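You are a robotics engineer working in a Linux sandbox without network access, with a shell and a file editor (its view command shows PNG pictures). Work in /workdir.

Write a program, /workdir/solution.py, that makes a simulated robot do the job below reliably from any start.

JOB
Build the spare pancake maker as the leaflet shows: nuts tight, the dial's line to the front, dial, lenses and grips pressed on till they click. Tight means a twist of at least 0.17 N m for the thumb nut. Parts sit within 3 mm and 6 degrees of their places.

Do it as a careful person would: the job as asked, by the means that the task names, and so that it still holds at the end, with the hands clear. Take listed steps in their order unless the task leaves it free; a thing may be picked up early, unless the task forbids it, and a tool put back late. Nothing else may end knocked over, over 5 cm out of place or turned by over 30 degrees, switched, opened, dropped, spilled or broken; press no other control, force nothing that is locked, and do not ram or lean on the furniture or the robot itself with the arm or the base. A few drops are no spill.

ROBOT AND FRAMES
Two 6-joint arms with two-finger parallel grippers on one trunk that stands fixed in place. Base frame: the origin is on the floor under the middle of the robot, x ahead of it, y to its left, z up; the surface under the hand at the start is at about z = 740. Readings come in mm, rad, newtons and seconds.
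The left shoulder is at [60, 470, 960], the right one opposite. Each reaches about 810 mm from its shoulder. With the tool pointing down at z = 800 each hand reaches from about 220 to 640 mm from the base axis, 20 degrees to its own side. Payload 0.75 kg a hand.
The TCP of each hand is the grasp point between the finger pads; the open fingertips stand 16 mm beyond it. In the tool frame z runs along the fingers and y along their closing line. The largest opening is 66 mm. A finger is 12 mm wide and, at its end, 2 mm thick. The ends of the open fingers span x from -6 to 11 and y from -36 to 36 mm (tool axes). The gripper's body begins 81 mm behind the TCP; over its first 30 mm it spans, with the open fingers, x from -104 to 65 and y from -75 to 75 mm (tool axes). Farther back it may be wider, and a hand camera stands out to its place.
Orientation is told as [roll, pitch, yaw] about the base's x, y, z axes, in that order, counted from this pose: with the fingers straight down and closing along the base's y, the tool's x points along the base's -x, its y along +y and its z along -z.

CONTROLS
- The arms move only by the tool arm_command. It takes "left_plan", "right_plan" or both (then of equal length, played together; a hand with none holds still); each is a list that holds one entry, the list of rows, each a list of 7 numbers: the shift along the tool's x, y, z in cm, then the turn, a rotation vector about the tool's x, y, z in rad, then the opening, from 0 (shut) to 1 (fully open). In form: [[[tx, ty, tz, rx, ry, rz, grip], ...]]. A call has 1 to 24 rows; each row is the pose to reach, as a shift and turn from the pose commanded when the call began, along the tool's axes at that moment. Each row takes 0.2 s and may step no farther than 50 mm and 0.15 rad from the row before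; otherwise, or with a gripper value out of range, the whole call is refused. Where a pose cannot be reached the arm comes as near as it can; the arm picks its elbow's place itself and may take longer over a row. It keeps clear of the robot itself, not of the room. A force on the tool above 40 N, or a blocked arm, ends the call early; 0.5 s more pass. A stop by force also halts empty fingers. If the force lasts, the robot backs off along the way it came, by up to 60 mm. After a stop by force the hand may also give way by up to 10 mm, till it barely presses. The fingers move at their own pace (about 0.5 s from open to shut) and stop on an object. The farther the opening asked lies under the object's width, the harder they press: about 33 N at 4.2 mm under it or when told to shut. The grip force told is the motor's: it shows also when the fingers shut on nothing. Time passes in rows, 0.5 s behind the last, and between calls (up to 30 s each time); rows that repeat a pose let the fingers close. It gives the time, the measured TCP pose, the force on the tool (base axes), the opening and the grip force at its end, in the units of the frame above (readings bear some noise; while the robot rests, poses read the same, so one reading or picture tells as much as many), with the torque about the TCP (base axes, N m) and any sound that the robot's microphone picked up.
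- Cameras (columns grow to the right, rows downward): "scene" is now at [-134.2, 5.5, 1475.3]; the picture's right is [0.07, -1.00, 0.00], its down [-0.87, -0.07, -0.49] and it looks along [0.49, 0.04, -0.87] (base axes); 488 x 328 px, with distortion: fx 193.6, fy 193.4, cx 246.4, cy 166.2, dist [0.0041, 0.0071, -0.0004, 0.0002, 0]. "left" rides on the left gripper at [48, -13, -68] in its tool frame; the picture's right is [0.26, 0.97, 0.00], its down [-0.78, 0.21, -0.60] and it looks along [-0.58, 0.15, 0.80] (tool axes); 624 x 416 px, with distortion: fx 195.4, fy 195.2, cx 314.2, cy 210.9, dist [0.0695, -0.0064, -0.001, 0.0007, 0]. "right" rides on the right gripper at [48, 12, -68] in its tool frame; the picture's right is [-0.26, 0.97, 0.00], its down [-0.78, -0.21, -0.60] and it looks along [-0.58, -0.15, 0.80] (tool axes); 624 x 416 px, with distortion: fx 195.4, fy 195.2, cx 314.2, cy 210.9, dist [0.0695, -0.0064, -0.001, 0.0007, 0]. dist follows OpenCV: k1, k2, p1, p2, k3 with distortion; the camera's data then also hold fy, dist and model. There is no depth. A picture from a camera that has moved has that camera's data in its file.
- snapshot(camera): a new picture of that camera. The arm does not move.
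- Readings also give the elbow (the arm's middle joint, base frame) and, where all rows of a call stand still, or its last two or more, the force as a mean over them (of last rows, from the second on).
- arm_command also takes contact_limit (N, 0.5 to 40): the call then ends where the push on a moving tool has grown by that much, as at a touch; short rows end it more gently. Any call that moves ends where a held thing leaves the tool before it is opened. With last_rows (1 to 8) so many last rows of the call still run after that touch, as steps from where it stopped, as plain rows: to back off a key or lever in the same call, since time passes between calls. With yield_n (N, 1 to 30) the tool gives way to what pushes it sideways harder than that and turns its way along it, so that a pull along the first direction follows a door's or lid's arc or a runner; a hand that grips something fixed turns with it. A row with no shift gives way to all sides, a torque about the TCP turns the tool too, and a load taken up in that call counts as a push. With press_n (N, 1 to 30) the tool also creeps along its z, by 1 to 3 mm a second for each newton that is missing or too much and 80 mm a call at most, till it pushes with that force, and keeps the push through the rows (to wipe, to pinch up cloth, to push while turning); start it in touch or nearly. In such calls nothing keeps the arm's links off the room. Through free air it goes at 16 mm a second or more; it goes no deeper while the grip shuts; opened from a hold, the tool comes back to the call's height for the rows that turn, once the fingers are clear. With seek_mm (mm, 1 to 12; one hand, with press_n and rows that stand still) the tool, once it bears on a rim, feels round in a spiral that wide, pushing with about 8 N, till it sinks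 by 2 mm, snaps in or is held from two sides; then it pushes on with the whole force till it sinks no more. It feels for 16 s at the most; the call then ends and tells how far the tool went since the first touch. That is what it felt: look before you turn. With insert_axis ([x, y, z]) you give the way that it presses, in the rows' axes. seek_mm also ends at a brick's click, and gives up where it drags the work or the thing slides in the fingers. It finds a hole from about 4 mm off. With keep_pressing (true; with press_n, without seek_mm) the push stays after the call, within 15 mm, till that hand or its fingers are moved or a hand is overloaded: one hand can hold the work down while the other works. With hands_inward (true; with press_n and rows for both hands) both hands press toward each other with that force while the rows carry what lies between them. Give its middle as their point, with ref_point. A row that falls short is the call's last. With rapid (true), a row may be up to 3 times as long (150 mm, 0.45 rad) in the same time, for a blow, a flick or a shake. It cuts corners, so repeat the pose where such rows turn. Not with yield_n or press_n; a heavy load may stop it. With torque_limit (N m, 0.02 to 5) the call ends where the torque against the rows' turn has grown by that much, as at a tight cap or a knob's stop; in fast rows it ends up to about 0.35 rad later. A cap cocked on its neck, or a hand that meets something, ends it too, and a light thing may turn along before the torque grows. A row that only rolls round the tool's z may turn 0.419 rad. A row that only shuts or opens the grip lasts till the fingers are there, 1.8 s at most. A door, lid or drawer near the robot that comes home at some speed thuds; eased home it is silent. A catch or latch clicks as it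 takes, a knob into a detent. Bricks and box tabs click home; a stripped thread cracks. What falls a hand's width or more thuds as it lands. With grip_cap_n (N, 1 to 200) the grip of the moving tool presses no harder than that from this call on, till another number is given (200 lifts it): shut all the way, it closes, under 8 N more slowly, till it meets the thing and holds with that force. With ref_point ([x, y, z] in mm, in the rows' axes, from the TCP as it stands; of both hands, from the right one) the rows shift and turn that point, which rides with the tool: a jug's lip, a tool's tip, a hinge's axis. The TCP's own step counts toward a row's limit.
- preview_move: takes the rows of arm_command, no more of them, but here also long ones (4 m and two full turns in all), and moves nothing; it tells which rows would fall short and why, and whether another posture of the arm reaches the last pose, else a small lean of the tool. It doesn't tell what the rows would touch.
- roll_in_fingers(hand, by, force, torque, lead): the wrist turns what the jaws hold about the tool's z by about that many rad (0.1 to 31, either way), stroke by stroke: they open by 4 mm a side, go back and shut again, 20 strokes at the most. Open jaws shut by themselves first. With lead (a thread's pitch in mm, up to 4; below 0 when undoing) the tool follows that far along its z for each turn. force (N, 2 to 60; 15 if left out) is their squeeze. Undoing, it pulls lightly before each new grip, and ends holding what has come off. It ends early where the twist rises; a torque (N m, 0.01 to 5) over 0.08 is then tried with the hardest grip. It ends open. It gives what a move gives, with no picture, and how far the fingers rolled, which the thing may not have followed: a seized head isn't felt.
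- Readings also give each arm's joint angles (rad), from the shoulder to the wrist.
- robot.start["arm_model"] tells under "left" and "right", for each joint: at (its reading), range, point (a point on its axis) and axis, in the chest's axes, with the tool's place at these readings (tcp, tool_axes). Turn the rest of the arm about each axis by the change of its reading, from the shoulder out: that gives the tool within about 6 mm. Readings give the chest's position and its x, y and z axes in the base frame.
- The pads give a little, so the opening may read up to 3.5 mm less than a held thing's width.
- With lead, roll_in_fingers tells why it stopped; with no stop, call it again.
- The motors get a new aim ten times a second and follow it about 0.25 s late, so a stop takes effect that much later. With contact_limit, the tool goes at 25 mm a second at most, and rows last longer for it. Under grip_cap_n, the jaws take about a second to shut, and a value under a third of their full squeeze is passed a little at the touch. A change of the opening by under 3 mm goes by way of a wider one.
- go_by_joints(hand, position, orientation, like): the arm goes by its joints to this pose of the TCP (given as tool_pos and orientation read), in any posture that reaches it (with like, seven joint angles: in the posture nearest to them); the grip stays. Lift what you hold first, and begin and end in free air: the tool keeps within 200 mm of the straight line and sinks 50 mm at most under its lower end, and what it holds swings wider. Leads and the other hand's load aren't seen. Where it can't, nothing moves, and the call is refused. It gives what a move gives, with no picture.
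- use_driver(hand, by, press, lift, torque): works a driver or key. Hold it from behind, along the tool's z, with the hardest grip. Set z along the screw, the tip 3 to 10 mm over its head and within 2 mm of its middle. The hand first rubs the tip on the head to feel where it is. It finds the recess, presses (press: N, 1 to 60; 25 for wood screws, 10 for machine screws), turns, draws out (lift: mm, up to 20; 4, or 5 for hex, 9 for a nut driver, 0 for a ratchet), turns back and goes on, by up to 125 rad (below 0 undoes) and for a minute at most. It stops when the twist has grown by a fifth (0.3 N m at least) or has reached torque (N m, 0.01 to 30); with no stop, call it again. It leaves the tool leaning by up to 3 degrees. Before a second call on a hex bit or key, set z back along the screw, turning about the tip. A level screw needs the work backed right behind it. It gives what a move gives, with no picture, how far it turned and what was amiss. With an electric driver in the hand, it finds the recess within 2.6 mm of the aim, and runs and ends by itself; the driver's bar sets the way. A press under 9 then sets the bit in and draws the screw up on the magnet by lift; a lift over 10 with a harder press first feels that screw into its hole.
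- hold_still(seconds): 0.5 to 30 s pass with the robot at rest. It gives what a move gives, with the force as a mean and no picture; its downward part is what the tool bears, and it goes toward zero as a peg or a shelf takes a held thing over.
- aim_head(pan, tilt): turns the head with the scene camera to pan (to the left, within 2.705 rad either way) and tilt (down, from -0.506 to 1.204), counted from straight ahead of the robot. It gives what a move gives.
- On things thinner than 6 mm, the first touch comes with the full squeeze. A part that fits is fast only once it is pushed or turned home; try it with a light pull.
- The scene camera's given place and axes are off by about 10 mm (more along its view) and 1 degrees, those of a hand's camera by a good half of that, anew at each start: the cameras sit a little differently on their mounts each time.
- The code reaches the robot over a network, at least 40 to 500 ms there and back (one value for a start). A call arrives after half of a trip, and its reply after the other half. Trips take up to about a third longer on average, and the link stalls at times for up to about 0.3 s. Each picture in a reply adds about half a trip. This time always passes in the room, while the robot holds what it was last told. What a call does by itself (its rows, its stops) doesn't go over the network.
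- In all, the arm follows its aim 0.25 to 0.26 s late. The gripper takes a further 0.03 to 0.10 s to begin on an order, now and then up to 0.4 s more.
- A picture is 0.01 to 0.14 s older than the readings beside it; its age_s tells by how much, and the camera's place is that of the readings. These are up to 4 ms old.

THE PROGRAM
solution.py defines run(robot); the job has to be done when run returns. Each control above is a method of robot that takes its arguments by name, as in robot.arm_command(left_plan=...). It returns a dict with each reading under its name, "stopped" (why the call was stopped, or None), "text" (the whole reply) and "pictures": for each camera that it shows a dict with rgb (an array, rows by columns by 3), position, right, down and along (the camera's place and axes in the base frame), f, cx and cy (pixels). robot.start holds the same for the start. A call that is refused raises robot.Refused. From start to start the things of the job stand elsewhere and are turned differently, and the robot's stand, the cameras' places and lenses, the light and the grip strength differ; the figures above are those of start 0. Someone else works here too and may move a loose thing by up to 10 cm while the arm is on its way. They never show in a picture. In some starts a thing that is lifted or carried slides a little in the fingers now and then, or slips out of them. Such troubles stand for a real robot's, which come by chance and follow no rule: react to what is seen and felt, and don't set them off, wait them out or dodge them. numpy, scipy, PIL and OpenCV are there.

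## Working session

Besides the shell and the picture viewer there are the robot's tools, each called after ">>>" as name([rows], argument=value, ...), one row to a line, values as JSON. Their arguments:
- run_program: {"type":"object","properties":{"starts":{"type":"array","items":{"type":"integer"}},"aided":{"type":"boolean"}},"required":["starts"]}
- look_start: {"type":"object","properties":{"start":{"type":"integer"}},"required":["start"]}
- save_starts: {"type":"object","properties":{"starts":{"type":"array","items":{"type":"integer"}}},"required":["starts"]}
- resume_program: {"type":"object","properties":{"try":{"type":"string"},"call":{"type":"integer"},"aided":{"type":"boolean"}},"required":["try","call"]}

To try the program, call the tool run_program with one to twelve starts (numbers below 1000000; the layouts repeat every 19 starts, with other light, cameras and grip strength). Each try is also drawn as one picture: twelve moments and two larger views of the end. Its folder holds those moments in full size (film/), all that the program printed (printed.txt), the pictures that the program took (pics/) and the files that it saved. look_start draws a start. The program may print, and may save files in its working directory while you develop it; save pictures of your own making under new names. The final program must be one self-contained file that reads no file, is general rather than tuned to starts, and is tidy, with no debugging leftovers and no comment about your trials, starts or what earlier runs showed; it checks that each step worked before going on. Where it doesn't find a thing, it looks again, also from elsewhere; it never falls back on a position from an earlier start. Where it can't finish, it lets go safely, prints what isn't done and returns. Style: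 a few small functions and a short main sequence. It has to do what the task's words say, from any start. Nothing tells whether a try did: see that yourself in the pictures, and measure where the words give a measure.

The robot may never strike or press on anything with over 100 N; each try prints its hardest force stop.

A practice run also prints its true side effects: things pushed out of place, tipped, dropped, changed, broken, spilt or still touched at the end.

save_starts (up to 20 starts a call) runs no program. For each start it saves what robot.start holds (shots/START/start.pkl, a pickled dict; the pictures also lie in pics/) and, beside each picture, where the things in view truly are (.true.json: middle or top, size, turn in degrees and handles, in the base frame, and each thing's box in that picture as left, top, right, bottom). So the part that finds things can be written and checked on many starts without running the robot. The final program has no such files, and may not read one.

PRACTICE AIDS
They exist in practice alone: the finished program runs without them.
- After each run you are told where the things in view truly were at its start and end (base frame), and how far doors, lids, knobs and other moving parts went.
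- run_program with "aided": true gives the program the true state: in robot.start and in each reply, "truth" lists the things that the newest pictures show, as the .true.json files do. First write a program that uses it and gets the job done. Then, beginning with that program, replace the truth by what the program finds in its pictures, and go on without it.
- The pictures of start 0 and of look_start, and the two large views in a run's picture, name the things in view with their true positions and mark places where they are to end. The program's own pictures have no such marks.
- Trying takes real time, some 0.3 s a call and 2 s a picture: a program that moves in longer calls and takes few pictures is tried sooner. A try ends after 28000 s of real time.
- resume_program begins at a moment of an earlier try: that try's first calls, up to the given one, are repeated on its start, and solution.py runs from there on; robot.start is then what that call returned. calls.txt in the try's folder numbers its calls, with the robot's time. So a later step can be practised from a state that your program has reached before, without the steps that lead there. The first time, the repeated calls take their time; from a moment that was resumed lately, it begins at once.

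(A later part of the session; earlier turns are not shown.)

```bash
cd /workdir; ls; ls src x runs | head -100; wc -l src/*.py x/*.py
```

```text
__pycache__
all17.sh
base0.py
build.sh
bund.py
cal0.pkl
cams.pkl
dev.py
fing.py
hb.pkl
hb2.pkl
parts.pkl
pics
rows.pkl
runs
shots
show.py
solution.py
src
src_old3
src_old4
start0
t1.py
t10.py
t11.py
t12.py
t13.py
t14.py
t15.py
t16.py
t17.py
t18.py
t19.py
t2.py
t20.py
t21.py
t22.py
t23.py
t24.py
t25.py
t26.py
t27.py
t28.py
t29.py
t3.py
t30.py
t4.py
t5.py
t6.py
t7.py
t8.py
t9.py
tools.py
v
x
runs:
002_start1
003_start0
004_start0
005_start0
006_start0
007_start0
008_start0
008_start19
009_start0
009_start1
009_start10
009_start11
009_start2
009_start3
009_start4
009_start5
009_start6
009_start7
009_start8
009_start9
010_start1
010_start10
011_start0
012_start1
012_start2
012_start3
013_start1
014_start0
015_start0
016_start0
016_start16
016_start2
016_start7
017_start20
017_start22
017_start24
017_start27
017_start30
017_start32
017_start35
017_start37
018_start0
018_start2
018_start7

src:
a_geometry.py
b_solids.py
c_parts.py
d_vision.py
e_arm.py
f_world.py
g_hand.py
i_plan.py
j_find.py
k_moves.py
m_main.py

x:
data.py
e1.py
e2.py
e3.py
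e4.py
e5.py
e6.py
lib.py
servo.py
  103 src/a_geometry.py
  159 src/b_solids.py
   64 src/c_parts.py
  150 src/d_vision.py
  153 src/e_arm.py
   72 src/f_world.py
  181 src/g_hand.py
  264 src/i_plan.py
  158 src/j_find.py
  226 src/k_moves.py
  104 src/m_main.py
   39 x/data.py
   56 x/e1.py
   19 x/e2.py
   26 x/e3.py
   14 x/e4.py
    9 x/e5.py
    7 x/e6.py
  125 x/lib.py
   33 x/servo.py
 1962 total
```

```bash
cd /workdir; cat src/a_geometry.py src/b_solids.py src/c_parts.py
```

```text
"""Builds the spare pancake maker in the leaflet's order.

The joints read some degrees wrong, so every grasp and every fit is steered by the hand's camera: the edges of
simple solid models of the parts are matched to the picture. Lengths are in mm, angles in rad, poses are 4 x 4.
"""
import functools
import itertools
import math
from collections import Counter
from dataclasses import dataclass

import cv2
import numpy as np
from scipy.spatial import ConvexHull, cKDTree
from scipy.spatial.transform import Rotation

TABLE = 740.0
UP = np.array([0.0, 0.0, 1.0])


class Trouble(Exception):
    """A step did not work."""


class Lost(Trouble):
    """A part is not where it was thought to be."""

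    def __init__(self, part):
        super().__init__(f"the {part.kind} is not where it was")
        self.part = part


# ---------------------------------------------------------------- poses

def turn(vector):
    return cv2.Rodrigues(np.asarray(vector, float))[0]


def turn_vector(rotation):
    return Rotation.from_matrix(rotation[:3, :3]).as_rotvec()


def pose(place=(0, 0, 0), rotation=np.eye(3)):
    result = np.eye(4)
    result[:3, :3], result[:3, 3] = rotation, place
    return result


def upright(x, y, z=TABLE, yaw=0.0):
    return pose((x, y, z), turn((0, 0, yaw)))


def inverse(frame):
    return pose(-frame[:3, :3].T @ frame[:3, 3], frame[:3, :3].T)


def carry(frame, points):
    return np.asarray(points, float) @ frame[:3, :3].T + frame[:3, 3]


def nudged(frame, step):
    """The frame shifted by step[:3] and turned by step[3:], along its own axes."""
    return frame @ pose(step[:3], turn(step[3:]))


def step_between(first, second):
    relative = inverse(first) @ second
    return np.r_[relative[:3, 3], turn_vector(relative)]


def adjoint(frame):
    """Turns small steps along the axes of a frame into steps along the axes that the frame is given in."""
    rotation = frame[:3, :3]
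    return np.block([[rotation, np.cross(frame[:3, 3], rotation.T).T], [0 * rotation, rotation]])


def shifted(frame, shift):
    return pose(frame[:3, 3] + shift, frame[:3, :3])


def yaw_of(frame):
    return math.atan2(frame[1, 0], frame[0, 0])


def tilt_of(frame):
    return math.acos(min(abs(frame[2, 2]), 1.0))


def wrap(angle, period=2 * math.pi):
    return (angle + period / 2) % period - period / 2


def norm(vectors):
    return np.linalg.norm(vectors, axis=-1)


def unit(vectors):
    return vectors / (norm(vectors)[..., None] + 1e-12)


def polar(radius, degrees):
    return radius * math.cos(math.radians(degrees)), radius * math.sin(math.radians(degrees))


# ---------------------------------------------------------------- solids: their edges, and where rays enter them

PAINT = 0.02


def spaced(length):
    count = int(np.clip(round(length / 2.0), 3, 150))
    return (np.arange(count)[:, None] + 0.5) / count


def line(start, end):
    start, end = np.asarray(start, float), np.asarray(end, float)
    share = spaced(norm(end - start))
    return np.c_[start + share * (end - start), np.tile(unit(end - start), (len(share), 1))]


def circle(centre, radius, z):
    angle = 2 * math.pi * spaced(max(2 * math.pi * radius, 32))
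    return np.c_[centre + radius * np.c_[np.cos(angle), np.sin(angle)], 0 * angle + z,
                 -np.sin(angle), np.cos(angle), 0 * angle]


def within_radius(offset, rays, radius):
    """The stretch of each ray that lies within the radius of an axis; offset and rays are square to that axis."""
    a, b = (rays ** 2).sum(-1) + 1e-12, (rays * offset).sum(-1)
    square = b * b - a * ((offset ** 2).sum(-1) - radius ** 2)
    root = np.sqrt(np.maximum(square, 0))
    return np.where(square > 0, (-b - root) / a, np.inf), (-b + root) / a


def within_heights(eye, rays, low, high):
    ends = (np.array([[low], [high]]) - eye[2]) / (rays[:, 2] + 1e-12)
    return ends.min(0), ends.max(0)


class Round:
    """An upright cylinder or tube. One with no height is a painted disc; a smooth one shows only its outline."""

    def __init__(self, colour, radius, low, high, at=(0, 0), bore=0.0, smooth=False):
        self.colour, self.radius, self.low, self.high, self.bore = colour, radius, low, max(high, low + PAINT), bore
        self.at, self.smooth = np.array(at, float), smooth

    def edges(self, eye):
        result = [circle(self.at, radius, self.high) for radius in (self.radius, self.bore) if radius]
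        if self.high - self.low > 1:
            result.append(circle(self.at, self.radius, self.low))
            away = eye[:2] - self.at
            spread = math.degrees(math.acos(min(self.radius / norm(away), 1)))
            for side in (-spread, spread):
                foot = self.at + polar(self.radius + 0.02, math.degrees(math.atan2(away[1], away[0])) + side)
                result.append(line((*foot, self.low), (*foot, self.high)))
        return np.vstack(result)

    def enter(self, eye, rays):
        top, bottom = within_heights(eye, rays, self.low, self.high)
        near, far = within_radius(eye[:2] - self.at, rays[:, :2], self.radius)
        depth = np.maximum(top, near)
        if self.bore:
            inside, wall = within_radius(eye[:2] - self.at, rays[:, :2], self.bore)
            depth = np.where((inside < depth) & (depth < wall), wall, depth)
        return np.where((depth < np.minimum(bottom, far)) & (depth > 0), depth, np.inf), depth == top


class Prism:
    """An upright convex prism, its corners counter-clockwise. One with no height is a painted patch."""
    smooth = False

    def __init__(self, colour, corners, low, high):
        self.colour, self.corners, self.low, self.high = colour, np.array(corners, float), low, max(high, low + PAINT)

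    def edges(self, eye):
        result = []
        for a, b in zip(self.corners, np.roll(self.corners, -1, 0)):
            result.append(line((*a, self.high), (*b, self.high)))
            if self.high - self.low > 1:
                result += [line((*a, self.low), (*b, self.low)), line((*a, self.low), (*a, self.high))]
        return np.vstack(result)

    def enter(self, eye, rays):
        top, bottom = within_heights(eye, rays, self.low, self.high)
        outward = (np.roll(self.corners, -1, 0) - self.corners)[:, ::-1] * (1, -1)
        rate = rays[:, :2] @ outward.T + 1e-12
        crossing = ((self.corners - eye[:2]) * outward).sum(1) / rate
        depth = np.maximum(top, np.where(rate < 0, crossing, -np.inf).max(1))
        leave = np.minimum(bottom, np.where(rate > 0, crossing, np.inf).min(1))
        return np.where((depth < leave) & (depth > 0), depth, np.inf), depth == top


class Rod:
    """A bent round rod along a level path."""
    smooth = False

    def __init__(self, colour, radius, path, z):
        self.colour, self.radius, self.path = colour, radius, np.array([(*point, z) for point in path], float)

    def edges(self, eye):
        axis = np.vstack([line(a, b) for a, b in zip(self.path, self.path[1:])])
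        side = unit(np.cross(axis[:, 3:], eye - axis[:, :3])) * (self.radius + 0.05)
        return np.vstack([np.c_[axis[:, :3] + sign * side, axis[:, 3:]] for sign in (-1, 1)])

    def enter(self, eye, rays):
        along, length = unit(np.diff(self.path, axis=0)), norm(np.diff(self.path, axis=0))
        offset = eye - self.path[:-1]
        start, rate = (offset * along).sum(1), rays @ along.T
        depth = within_radius(offset - start[:, None] * along, rays[:, None] - rate[..., None] * along, self.radius)[0]
        reach = start + rate * np.minimum(depth, 1e6)
        depth = np.where((reach > -0.5) & (reach < length + 0.5) & (depth > 0), depth, np.inf).min(1)
        return depth, np.ones(len(rays), bool)


class Blade:
    """A fan of triangles round its first corner. Only the edges between the given corners count as its outline."""
    smooth = False

    def __init__(self, colour, corners, outline):
        self.colour, self.corners, self.outline = colour, np.array(corners, float), outline

    def edges(self, eye):
        return np.vstack([line(self.corners[a], self.corners[b]) for a, b in self.outline])

    def enter(self, eye, rays):
        depth = np.full(len(rays), np.inf)
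        for b, c in zip(self.corners[1:], self.corners[2:]):
            shares = rays @ np.linalg.inv(np.array([self.corners[0], b, c]) - eye)
            depth = np.minimum(depth, np.where((shares > 0).all(1), 1 / (shares.sum(1) + 1e-12), np.inf))
        return depth, np.ones(len(rays), bool)


def box(colour, width, depth, low, high, at=(0, 0)):
    return Prism(colour, np.array([(-1, -1), (1, -1), (1, 1), (-1, 1)]) * (width / 2, depth / 2) + at, low, high)


def cap(colour, radius, height, bevel):
    """A cylinder with a rounded upper edge."""
    return [Round(colour, radius - bevel * inward, 0, height - bevel * down, smooth=True)
            for inward, down in ((0, 0.8), (0.3, 0.28), (0.8, 0))]


def frame_of_bars(colour, width, depth, wall, low, high, at):
    """Four bars round an opening of that width and depth."""
    x, y = at
    return ([box(colour, width + 2 * wall, wall, low, high, (x, y + s * (depth + wall) / 2)) for s in (-1, 1)]
            + [box(colour, wall, depth, low, high, (x + s * (width + wall) / 2, y)) for s in (-1, 1)])


def first_hit(bodies, eye, rays):
    """How far along each ray the first of the (solids, pose) bodies lies, its colour there, and a number per face."""
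    depth, colour = np.full(len(rays), np.inf), np.tile(np.array(BLUE, float), (len(rays), 1))
    face = np.zeros(len(rays), int)
    for number, (solids, frame) in enumerate(bodies):
        local_eye, local_rays = carry(inverse(frame), eye), rays @ frame[:3, :3]
        for index, solid in enumerate(solids):
            entry, on_top = solid.enter(local_eye, local_rays)
            nearer = np.flatnonzero(entry < depth)
            depth[nearer] = entry[nearer]
            face[nearer] = 1000 * number + 1 + (0 if solid.smooth else 1 + 2 * index + on_top[nearer])
            colour[nearer] = np.where(on_top[nearer], 1.0, 0.6)[:, None] * solid.colour
    return depth, colour, face

# ---------------------------------------------------------------- the parts; x to the right, y to the back, z up

BLUE, CREAM, WHITE, BLACK, DARK = (118, 135, 154), (205, 202, 187), (220, 219, 215), (45, 45, 45), (66, 64, 63)
YELLOW, BROWN, TEAL, RED, GREEN = (200, 167, 62), (111, 85, 70), (69, 125, 130), (182, 57, 53), (56, 154, 81)
SHADE, METAL = (75, 86, 98), (np.nan,) * 3
SIDES = (-1, 1)
PINS = [polar(45, angle) for angle in (90, 210, 330)]
STUDS = [polar(108, angle) for angle in (225, 45)]
PEGS = [(-113.4, 0), (113.4, 0)]
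PANEL, FUSE, LAMP = -125.7, -34.0, 36.0

WEDGE = [(5.95, 0, 16), (-3.85, -0.4, 15), (-29.65, 6.6, -57), (16.05, 21.5, -34)]
KNUCKLE = [(x, y, z) for y in (3, 24) for x, z in ((16, -34), (23.5, -43), (27.5, -54), (26, -66), (-27, -57), (-27, -85))]


def on_finger(points, side, opening):
    return (np.array(points) + (0, opening / 2, 0)) * (1, side, 1)


def ear(degrees, outline):
    corners = [(radius, -half) for radius, half in outline] + [(radius, half) for radius, half in outline[::-1]]
    return Prism(DARK, np.array(corners) @ turn((0, 0, math.radians(degrees)))[:2, :2].T, 0, 4.8)


def element_path():
    half = [(11, -75), (11, -63), (17.1, -55.9)] + [polar(58, angle) for angle in np.linspace(-66.4, 90, 12)]
    return half + [(-x, y) for x, y in half[-2::-1]]


MODELS = {
    "fingers": [Blade(BLACK, on_finger(WEDGE, s, 65.9), ((0, 1), (1, 2), (0, 3))) for s in SIDES],
    "housing": [Round(CREAM, 95, 5.9, 42.4, bore=90.5), Round(CREAM, 90.5, 5.9, 10.4),
                box(CREAM, 113.3, 79, 5.9, 10, (0, -119.4)),
                *frame_of_bars(CREAM, 106.8, 54.7, 3.25, 10, 14.8, (0, PANEL)),
                *frame_of_bars(BLACK, 35.2, 25.2, 3, 10, 14.8, (0, PANEL)),
                *frame_of_bars(BLACK, 15.2, 27.2, 3, 10, 14.8, (FUSE, PANEL)),
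                *[Round(CREAM, 14.5, 4, 42.4, at) for at in STUDS], *[Round(METAL, 2.9, 42.4, 57, at) for at in STUDS],
                *[Round(METAL, 3.35, 10.4, 30.9, at) for at in PINS],
                box(CREAM, 41, 12, 10.4, 30.8, (0, -81.6)), box(CREAM, 7, 12, 30.8, 41, (0, -81.6)),
                *[box(YELLOW, 8, 12, 30.8, 30.8, (11 * s, -81.6)) for s in SIDES]],
    "fuse": [box(YELLOW, 13.4, 25.3, 0.3, 15.8), *[box(METAL, 8, 4.2, 15.8, 15.9, (0, 8.1 * s)) for s in SIDES]],
    "thermostat": [box(BROWN, 34, 24, 0, 22), box(WHITE, 31, 5.4, 22, 22, (0, -8.2)), Round(METAL, 3, 22, 40),
                   *[box(YELLOW, 6.3, 7.5, 14, 15, (9.1 * s, 15.75)) for s in SIDES]],
    "cover": [box(TEAL, 106, 54, 0, 26), Round(BLACK, 4.6, 26, 26),
              *[Round(colour, radius, 26, top, (LAMP * s, 0)) for s, colour in zip(SIDES, (RED, GREEN))
                for radius, top in ((11, 26), (3.3, 36))],
              *[Round(WHITE, radius, 26, 26, polar(20.6, angle))
                for angle, radius in ((270, 1), (200, 1.45), (130, 2), (60, 2.5))]],
    "green lens": cap(GREEN, 8, 16, 3),
    "red lens": cap(RED, 8, 16, 3),
    "dial": [Round(BLACK, 14, 0, 16), box(WHITE, 3.2, 11.5, 16, 16, (0, -7.5))],
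    "shield": [Round(METAL, 72, 0, 9.5, bore=70.5), Round(METAL, 70.5, 0, 1.5), Round(METAL, 11, 1.5, 25),
               *[Round(SHADE, 4.4, 1.5, 1.5, at) for at in PINS]],
    "insulator": [Round(WHITE, 17, 0, 17.5), Round(WHITE, 7.5, 17.5, 27), Round(BLACK, 3.9, 27, 27)],
    "element": [Rod(DARK, 3.9, element_path(), 4), *[Rod(YELLOW, 3.9, [(11 * s, -75), (11 * s, -87)], 4) for s in SIDES]],
    "plate": [Round(DARK, 95, 0, 9, bore=92), Round(DARK, 92, 0, 5),
              *[ear(angle, ((90, 18.5), (122, 11.8), (125.7, 5))) for angle in (0, 180)],
              *[ear(angle, ((90, 16.6), (116, 11), (121, 4.9))) for angle in (45, 225)],
              *[Round(METAL, 5.2, 4.8, 31, at) for at in PEGS], *[Round(BLUE, 4, 4.8, 4.8, at) for at in STUDS]],
    "nut": [Round(METAL, 12, 3, 14.7), Round(BLACK, 3.2, 14.7, 14.7)],
    "grip": cap(TEAL, 13, 34, 4),
    "rest": [box(METAL, 76, 128, 0, 3), *[box(METAL, 7, 128, 3, 20, (34.5 * s, 0)) for s in SIDES]],
}
```

```bash
cd /workdir; cat src/d_vision.py src/e_arm.py src/f_world.py
```

```text
# ---------------------------------------------------------------- matching models to a picture

class View:
    """A picture with its lens. Points and poses are given in the camera's frame."""

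    def __init__(self, picture, hidden=None):
        self.rgb = cv2.GaussianBlur(picture["rgb"].astype(np.float32), (0, 0), 0.6)
        self.focal = np.array([picture["f"], picture["fy"]])
        self.centre = np.array([picture["cx"], picture["cy"]])
        self.distortion = np.array(picture["dist"], float)
        self.told = pose(picture["position"], np.array([picture[k] for k in ("right", "down", "along")]).T)
        self.told[:3, :3] = turn(turn_vector(self.told))
        self.hidden = np.zeros(self.rgb.shape[:2], bool) if hidden is None else hidden

    def project(self, points):
        flat = np.clip(points[..., :2] / np.maximum(points[..., 2:], 1.0), -2.2, 2.2)
        x, y = flat[..., 0], flat[..., 1]
        k1, k2, p1, p2, k3 = self.distortion
        r = x * x + y * y
        gain = 1 + r * (k1 + r * (k2 + r * k3))
        bent = np.stack([x * gain + 2 * p1 * x * y + p2 * (r + 2 * x * x),
                         y * gain + p1 * (r + 2 * y * y) + 2 * p2 * x * y], -1)
        return bent * self.focal + self.centre

    def rays(self, pixels):
        wanted = np.asarray(pixels, float)
        rays = np.concatenate([(wanted - self.centre) / self.focal, np.ones_like(wanted[..., :1])], -1)
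        for _ in range(12):
            rays[..., :2] += 0.8 * (wanted - self.project(rays)) / self.focal
        return rays

    def shows(self, points, margin=3):
        pixels = np.rint(self.project(points)).astype(int)
        limit = np.array(self.hidden.shape[::-1]) - 1
        inside = ((pixels >= margin) & (pixels <= limit - margin)).all(-1) & (points[..., 2] > 15)
        pixels = np.clip(pixels, 0, limit)
        return inside & ~self.hidden[pixels[..., 1], pixels[..., 0]]

    def colours(self, pixels, image=None):
        return cv2.remap(self.rgb if image is None else image, pixels.astype(np.float32), None, cv2.INTER_LINEAR,
                         borderMode=cv2.BORDER_REPLICATE)


class Outline:
    """The visible edges of a body, each with the steps in colour to expect across it, with either side in shadow."""

    def __init__(self, view, solids, frame, others=()):
        edges = np.vstack([solid.edges(inverse(frame)[:3, 3]) for solid in solids])
        index = np.flatnonzero(view.shows(carry(frame, edges[:, :3])))
        points, tangents = carry(frame, edges[index, :3]), edges[index, 3:] @ frame[:3, :3].T
        across = np.cross(points, tangents)
        aside = unit(across) * norm(points)[:, None] * 0.003
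        bodies = [(solids, frame), *others]
        hits = first_hit(bodies, np.zeros(3), np.vstack([points, points + aside, points - aside]))
        depth, colour, face = (np.split(values, 3) for values in hits)
        step = colour[1] - colour[2]
        shiny = np.isnan(step).any(1)
        keep = (depth[0] > 1 - 0.5 / norm(points)) & (norm(across) > 0.3 * norm(points))
        keep &= (face[1] != face[2]) & (shiny | (norm(np.nan_to_num(step)) > 30))
        self.view, self.index, self.points, self.shiny = view, index[keep], edges[index[keep], :3], shiny[keep]
        self.steps = unit(np.nan_to_num([a * colour[1][keep] - b * colour[2][keep] for a, b in ((1, 1), (1, 2), (2, 1))]))
        self.slack = np.maximum(0.9, 0.55 * view.focal[0] / norm(points[keep]))
        pixels = view.project(points[keep])
        self.tangent = unit(view.project(points[keep] + 0.1 * tangents[keep]) - pixels)
        self.normal = self.tangent[:, ::-1] * (-1, 1)
        self.normal *= np.sign(((view.project((points + aside)[keep]) - pixels) * self.normal).sum(1))[:, None]

    def pixels(self, frame):
        return self.view.project(carry(frame, self.points))

    def motion(self, frame):
        """How the edge pixels move with the six small steps of the body: edges x 2 x 6."""
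        sizes = np.array([0.01] * 3 + [1e-4] * 3)
        moved = np.stack([self.pixels(nudged(frame, step)) for step in np.diag(sizes)], -1)
        return (moved - self.pixels(frame)[..., None]) / sizes

    def response(self, change, some=slice(None)):
        """How well changes in colour (edges x places x 3) agree with the expected steps."""
        along = (change @ self.steps[:, some].transpose(1, 2, 0).astype(np.float32)).max(-1)
        return np.where(self.shiny[some, None], 0.8 * norm(change), along)

    def match(self, frame, reach):
        """For each edge point: how far along its normal the picture's edge lies, and how clear it is (0 to 1)."""
        offsets = np.arange(-reach - 1.5, reach + 1.6, 0.5)
        spots = self.pixels(frame)[:, None] + offsets[:, None] * self.normal[:, None]
        profile = sum(self.view.colours(spots + k * self.tangent[:, None]) for k in (-1, 0, 1)) / 3
        strength, offsets = self.response(profile[:, 2:] - profile[:, :-2]), offsets[1:-1]
        before, middle, after = strength[:, :-2], strength[:, 1:-1], strength[:, 2:]
        peaks = np.where((middle >= before) & (middle > after) & (middle > 0), middle, 0)
        best = (np.sqrt(peaks) * np.exp(-0.5 * (offsets[1:-1] / reach) ** 2)).argmax(1)
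        a, b, c, peak = (values[np.arange(len(best)), best] for values in (before, middle, after, peaks))
        fine = np.clip(0.5 * (a - c) / np.minimum(a - 2 * b + c, -1e-6), -1, 1)
        light = profile.mean((1, 2))
        return offsets[1:-1][best] + 0.5 * fine, np.clip((peak - 3) / (2 + 0.08 * light), 0, 1)

    def likely_steps(self, frame, spread, count):
        """The best few of many poses drawn from the covariance, as steps from the frame."""
        steps = np.random.default_rng(0).multivariate_normal(np.zeros(6), 1.5 * spread, 3000)
        steps[0] = 0
        some = np.unique(np.linspace(0, len(self.points) - 1, 160).astype(int))
        shifts = self.motion(frame)[some] @ steps.T
        blur = np.clip(shifts.std(2).mean() / 6, 0.8, 2.5)
        soft = cv2.GaussianBlur(self.view.rgb, (0, 0), blur)
        spots, normal = self.pixels(frame)[some, None] + shifts.transpose(0, 2, 1), self.normal[some, None] * blur
        change = self.view.colours(spots + normal, soft) - self.view.colours(spots - normal, soft)
        order, chosen = np.argsort(-np.tanh(self.response(change, some) / 50).sum(0)), []
        for k in order[:200]:
            if len(chosen) < count and all(np.abs(shifts[..., k] - shifts[..., j]).mean() > blur for j in chosen):
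                chosen.append(k)
        return steps[chosen]


@dataclass
class Fit:
    frame: np.ndarray
    information: np.ndarray
    quality: float
    edges: int


def refine(view, solids, start, expected, spread, others):
    """Pulls the model's edges onto the picture's, held near the expected pose by the covariance."""
    frame, stiffness, information, quality = start, np.linalg.inv(spread), np.zeros((6, 6)), 0.0
    for number, reach in enumerate((4, 3, 2.5, 2, 1.5, 1.5)):
        if number in (0, 3):
            outline = Outline(view, solids, frame, others)
        if len(outline.points) < 10:
            return Fit(frame, np.zeros((6, 6)), 0.0, 0)
        offset, clear = outline.match(frame, reach)
        slope = (outline.motion(frame) * outline.normal[..., None]).sum(1)
        step, drift = np.zeros(6), step_between(expected, frame)
        for _ in range(4):
            weight = clear / (1 + ((offset - slope @ step) / (0.35 * reach)) ** 2) ** 2
            weight *= 4 / (1 + len(weight) / 100)
            information = (slope.T * weight) @ slope
            step = np.linalg.solve(information + stiffness, slope.T @ (weight * offset) - stiffness @ drift)
        frame = nudged(frame, step)
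        quality = np.mean(np.sqrt(clear) * np.exp(-((offset - slope @ step) / outline.slack) ** 2))
    return Fit(frame, information, quality, len(outline.points))


def fit(view, solids, expected, spread, others=(), tries=3):
    """Finds a body in the picture, given its expected pose and the covariance of that pose."""
    outline = Outline(view, solids, expected, others)
    if len(outline.points) < 10:
        return Fit(expected, np.zeros((6, 6)), 0.0, 0)
    starts = [nudged(expected, step) for step in outline.likely_steps(expected, spread, tries)]
    return max((refine(view, solids, start, expected, spread, others) for start in starts), key=lambda f: f.quality)



# ---------------------------------------------------------------- the arm: kinematics and motion

SHOULDERS = {"left": np.array([60.0, 470.0, 960.0]), "right": np.array([60.0, -470.0, 960.0])}
UPPER_ARM, FOREARM, WRIST_TO_TOOL = np.array([60.0, 0.0, 300.0]), 299.7, 199.7
LOWEST = np.array([-2.9, -1.7, 0.42, -2.0, 0.35, -2.95])
HIGHEST = np.array([2.9, 1.15, 2.9, 2.0, 2.1, 2.95])
STIFFNESS = np.array([43, 265, 227, 10, 37, 10.4]) * 1000
FRICTION = np.array([5.0, 13.0, 6.0, 0.5, 1.0, 2.0]) / 1000
SCATTER = np.array([3.0, 1.5, 3.0, 3.0, 3.0, 3.0]) / 1000
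MIRROR = {"left": np.array([-1, 1, 1, -1, 1, -1]), "right": np.ones(6)}
DOWN = np.diag([-1.0, 1.0, -1.0])
FULL_OPENING = 66.0


def about_y(angle):
    return turn((0, angle, 0))


def about_z(angle):
    return turn((0, 0, angle))


def tool_pose(side, joints):
    upper = about_z(joints[0]) @ about_y(joints[1])
    fore = upper @ about_y(joints[2])
    tool = fore @ about_z(joints[3]) @ about_y(joints[4]) @ about_z(joints[5])
    return pose(SHOULDERS[side] + upper @ UPPER_ARM + fore[:, 2] * FOREARM + tool[:, 2] * WRIST_TO_TOOL, tool)


def joint_angles(side, tools):
    """The elbow-up postures for one or many tool poses. Beyond the reach the elbow comes out straight."""
    wrist = tools[..., :3, 3] - tools[..., :3, 2] * WRIST_TO_TOOL - SHOULDERS[side]
    upper, crank = norm(UPPER_ARM), math.atan2(UPPER_ARM[0], UPPER_ARM[2])
    bend = np.arccos(np.clip((norm(wrist) ** 2 - upper ** 2 - FOREARM ** 2) / (2 * upper * FOREARM), -1, 1))
    swing = np.arctan2(wrist[..., 1], wrist[..., 0])
    lift = np.arctan2(norm(wrist[..., :2]), wrist[..., 2])
    lift -= np.arctan2(FOREARM * np.sin(bend), upper + FOREARM * np.cos(bend))
    across = np.stack([-np.sin(swing), np.cos(swing), 0 * swing], -1)
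    along = np.sin(lift + bend)[..., None] * np.cross(across, UP) + np.cos(lift + bend)[..., None] * UP
    hand = np.stack([np.cross(across, along), across, along], -2) @ tools[..., :3, :3]
    return np.stack([swing, lift - crank, bend + crank, np.arctan2(hand[..., 1, 2], hand[..., 0, 2]),
                     np.arccos(np.clip(hand[..., 2, 2], -1, 1)), np.arctan2(hand[..., 2, 1], -hand[..., 2, 0])], -1)


def jacobian(side, joints, point):
    """How a point of the tool shifts, and how the tool turns, with each joint; in the base's axes."""
    tool, moved = tool_pose(side, joints), [tool_pose(side, joints + step) for step in 1e-5 * np.eye(6)]
    return np.array([np.r_[carry(other, point) - carry(tool, point), turn_vector(other[:3, :3] @ tool[:3, :3].T)]
                     for other in moved]).T / 1e-5


def own_sag(joints):
    """How far the command must lead each joint to bear the arm's weight."""
    reach = 60 * math.cos(joints[1]) + 300 * math.sin(joints[1]) + 300 * math.sin(joints[1] + joints[2])
    return np.array([0, -4e-5 * reach, -0.011 * math.sin(joints[1] + joints[2]), 0, 0, 0])


def hand_pose(side, place, yaw, lean=0.0):
    """Fingers down, turned by yaw, their tips leaning away from the shoulder."""
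    outward = unit(np.r_[np.asarray(place, float)[:2] - SHOULDERS[side][:2], 0])
    return pose(place, turn(lean * np.cross(outward, UP)) @ about_z(yaw) @ DOWN)


class Arm:
    """Moves one arm in terms of its joint readings. The joints are soft, so each command leads its posture."""

    def __init__(self, robot, side):
        self.robot, self.side, self.grip, self.heard = robot, side, 1.0, ""
        self.note(robot.start)
        self.aim, self.aim_known, self.weight, self.weight_at = self.joints, False, 0.0, np.zeros(3)
        self.bias, self.bias_doubt = np.zeros(6), np.full(6, 0.005 ** 2)

    def note(self, reply):
        """Takes in a reply. The joint readings are coarse, so they are blended with the tool's pose."""
        self.opening, self.heard = reply[self.side + "_opening"], self.heard + reply["text"].partition("heard:")[2]
        joints = np.delete(reply[self.side + "_joint angles"], 2) * MIRROR[self.side]
        tool, slopes = tool_pose(self.side, joints), jacobian(self.side, joints, np.zeros(3))
        spin = Rotation.from_euler("xyz", reply[self.side + "_orientation"]).as_matrix() @ DOWN @ tool[:3, :3].T
        miss = np.r_[reply[self.side + "_tool_pos"] - tool[:3, 3], turn_vector(spin)]
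        self.joints = joints + slopes.T @ np.linalg.solve(slopes @ slopes.T + np.diag([300 ** 2] * 3 + [4] * 3), miss)

    def play(self, commands):
        """Sends one row per commanded posture."""
        for first in range(0, len(commands), 24):
            start, chunk = tool_pose(self.side, self.aim), commands[first:first + 24]
            rows = [[*(step_between(start, tool_pose(self.side, joints)) / (10, 10, 10, 1, 1, 1)).tolist(), self.grip]
                    for joints in chunk]
            reply = self.robot.arm_command(**{self.side + "_plan": [rows]})
            self.note(reply)
            self.aim = chunk[-1]
            if reply["stopped"] or "out of reach" in reply["text"]:
                self.aim, self.aim_known = self.joints, False
                raise Trouble(f"the {self.side} arm stopped: {reply['stopped'] or 'out of reach'}")

    def rows(self, corners, pace):
        """Commands from the first corner on through the others, no farther apart than a row may step."""
        corners = np.array([corners[0], *np.clip(corners[1:], LOWEST - 0.07, HIGHEST + 0.07)])
        fine = np.vstack([corners[:1]] + [np.linspace(a, b, 5)[1:] for a, b in zip(corners, corners[1:])])
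        tools = [tool_pose(self.side, joints) for joints in fine]
        steps = np.array([step_between(a, b) for a, b in zip(tools, tools[1:])])
        clock = np.r_[0, np.cumsum(np.maximum(norm(steps[:, :3]) / 44, norm(steps[:, 3:]) / 0.135) / pace + 1e-6)]
        ticks = np.linspace(0, clock[-1], int(clock[-1]) + 2)[1:]
        return list(np.array([np.interp(ticks, clock, column) for column in fine.T]).T)

    def jump(self, joints):
        """Goes to a command in free air. Afterwards the commanded pose is known, whatever it was before."""
        tool, like = tool_pose(self.side, joints), np.insert(joints * MIRROR[self.side], 2, 0.0)
        spin = Rotation.from_matrix(tool[:3, :3] @ DOWN).as_euler("xyz")
        self.note(self.robot.go_by_joints(hand=self.side, position=tool[:3, 3].tolist(), orientation=spin.tolist(),
                                          like=like.tolist()))
        self.aim, self.aim_known = joints, True

    def set_opening(self, width):
        self.grip = float(np.clip(width / FULL_OPENING, 0, 1))
        self.play([self.aim] * 4)

    def give(self, joints, force, point):
        """How far the command must lead the joints for a point of the tool to push with that force."""
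        return jacobian(self.side, joints, point)[:3].T @ force / STIFFNESS

    def balanced(self, joints):
        """The command that holds a posture."""
        load = self.give(joints, UP * self.weight, self.weight_at) if self.weight else 0
        return joints + own_sag(joints) + self.bias + load

    def move(self, *legs, learn=True):
        """Goes along legs, each a list of postures and a pace, and comes to rest. Learns how the joints sag."""
        commands, last = [self.aim], self.joints
        for postures, pace in legs:
            corners = commands[-1:]
            for posture in postures:
                moving = np.abs(posture - last) > 0.0005
                lead = np.sign(posture - last) * FRICTION * moving
                corners, last = corners + [self.balanced(last) + lead, self.balanced(posture) + lead], posture
            commands += self.rows(corners, pace)
            commands += commands[-1:]
        self.bias_doubt += (0.01 * min(norm(last - self.joints), 0.5)) ** 2 + 0.0005 ** 2
        self.play(commands[1:] + commands[-1:] + self.rows([commands[-1], self.balanced(last)], 1))
        if learn:
            gain = self.bias_doubt / (self.bias_doubt + SCATTER ** 2) * moving
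            self.bias += gain * np.clip(last - self.joints, -0.02, 0.02)
            self.bias_doubt *= 1 - gain

    def press(self, force, point):
        """Pushes a point of the tool down for a moment."""
        lead = self.give(self.joints, -UP * force, point)
        pushed = self.balanced(self.joints) + lead + np.tanh(lead / 0.001) * FRICTION
        self.play(self.rows([self.aim, pushed], 0.15) + [pushed] * 2)

    def relax(self):
        self.play(self.rows([self.aim, self.balanced(self.joints)], 0.3))

# ---------------------------------------------------------------- what is known: one Kalman filter over arms and parts

class Belief:
    """One Gaussian over the small errors of several estimates."""

    def __init__(self):
        self.covariance, self.estimates = np.zeros((0, 0)), []

    def add(self, value, sigmas):
        estimate = Estimate(value, np.arange(6) + len(self.covariance))
        self.estimates.append(estimate)
        self.covariance = np.pad(self.covariance, (0, 6))
        self.blur(estimate, sigmas)
        return estimate

    def forget(self, estimate):
        kept = np.delete(np.arange(len(self.covariance)), estimate.slots)
        self.covariance = self.covariance[np.ix_(kept, kept)]
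        self.estimates.remove(estimate)
        for number, other in enumerate(self.estimates):
            other.slots = np.arange(6) + 6 * number

    def scale(self, estimate, matrix):
        """Maps the error of an estimate by a matrix."""
        self.covariance[estimate.slots] = matrix @ self.covariance[estimate.slots]
        self.covariance[:, estimate.slots] = self.covariance[:, estimate.slots] @ matrix.T

    def blur(self, estimate, sigmas, keep=1.0, axes=np.eye(6)):
        """Keeps a share of what is known about an estimate and adds new doubt along the axes."""
        self.scale(estimate, keep * np.eye(6))
        self.covariance[np.ix_(estimate.slots, estimate.slots)] += axes * np.square(sigmas) @ axes.T

    def predict(self, function, estimates):
        """A pose that depends on some estimates, and its covariance with all errors and with itself."""
        expected, slopes = function(), np.zeros((6, len(self.covariance)))
        for estimate in estimates:
            value = estimate.value
            for slot, step in zip(estimate.slots, 1e-4 * np.eye(6)):
                estimate.move(step)
                slopes[:, slot] = step_between(expected, function()) / 1e-4
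                estimate.value = value
        cross = self.covariance @ slopes.T
        return expected, cross, slopes @ cross + np.diag([1e-4] * 3 + [1e-8] * 3)

    def learn(self, prediction, found):
        expected, cross, spread = prediction
        gain = cross @ np.linalg.inv(spread)
        correction = gain @ step_between(expected, found.frame)
        for estimate in self.estimates:
            estimate.move(correction[estimate.slots])
        left = np.linalg.inv(np.linalg.inv(spread) + found.information)
        self.covariance -= gain @ (spread - left) @ gain.T


@dataclass(eq=False)
class Estimate:
    """A pose, or six numbers."""
    value: np.ndarray
    slots: np.ndarray

    def move(self, step):
        self.value = nudged(self.value, step) if self.value.ndim == 2 else self.value + step


def finger_mask(view, mount, opening):
    mask = np.zeros(view.hidden.shape, np.uint8)
    mask[-80:] = 1
    for side, points in itertools.product(SIDES, (WEDGE + KNUCKLE[:1], KNUCKLE)):
        pixels = view.project(carry(inverse(mount), on_finger(points, side, opening)))
        cv2.fillConvexPoly(mask, cv2.convexHull(np.rint(pixels).astype(np.int32)), 1)
    return cv2.dilate(mask, np.ones((7, 7), np.uint8)) > 0
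```

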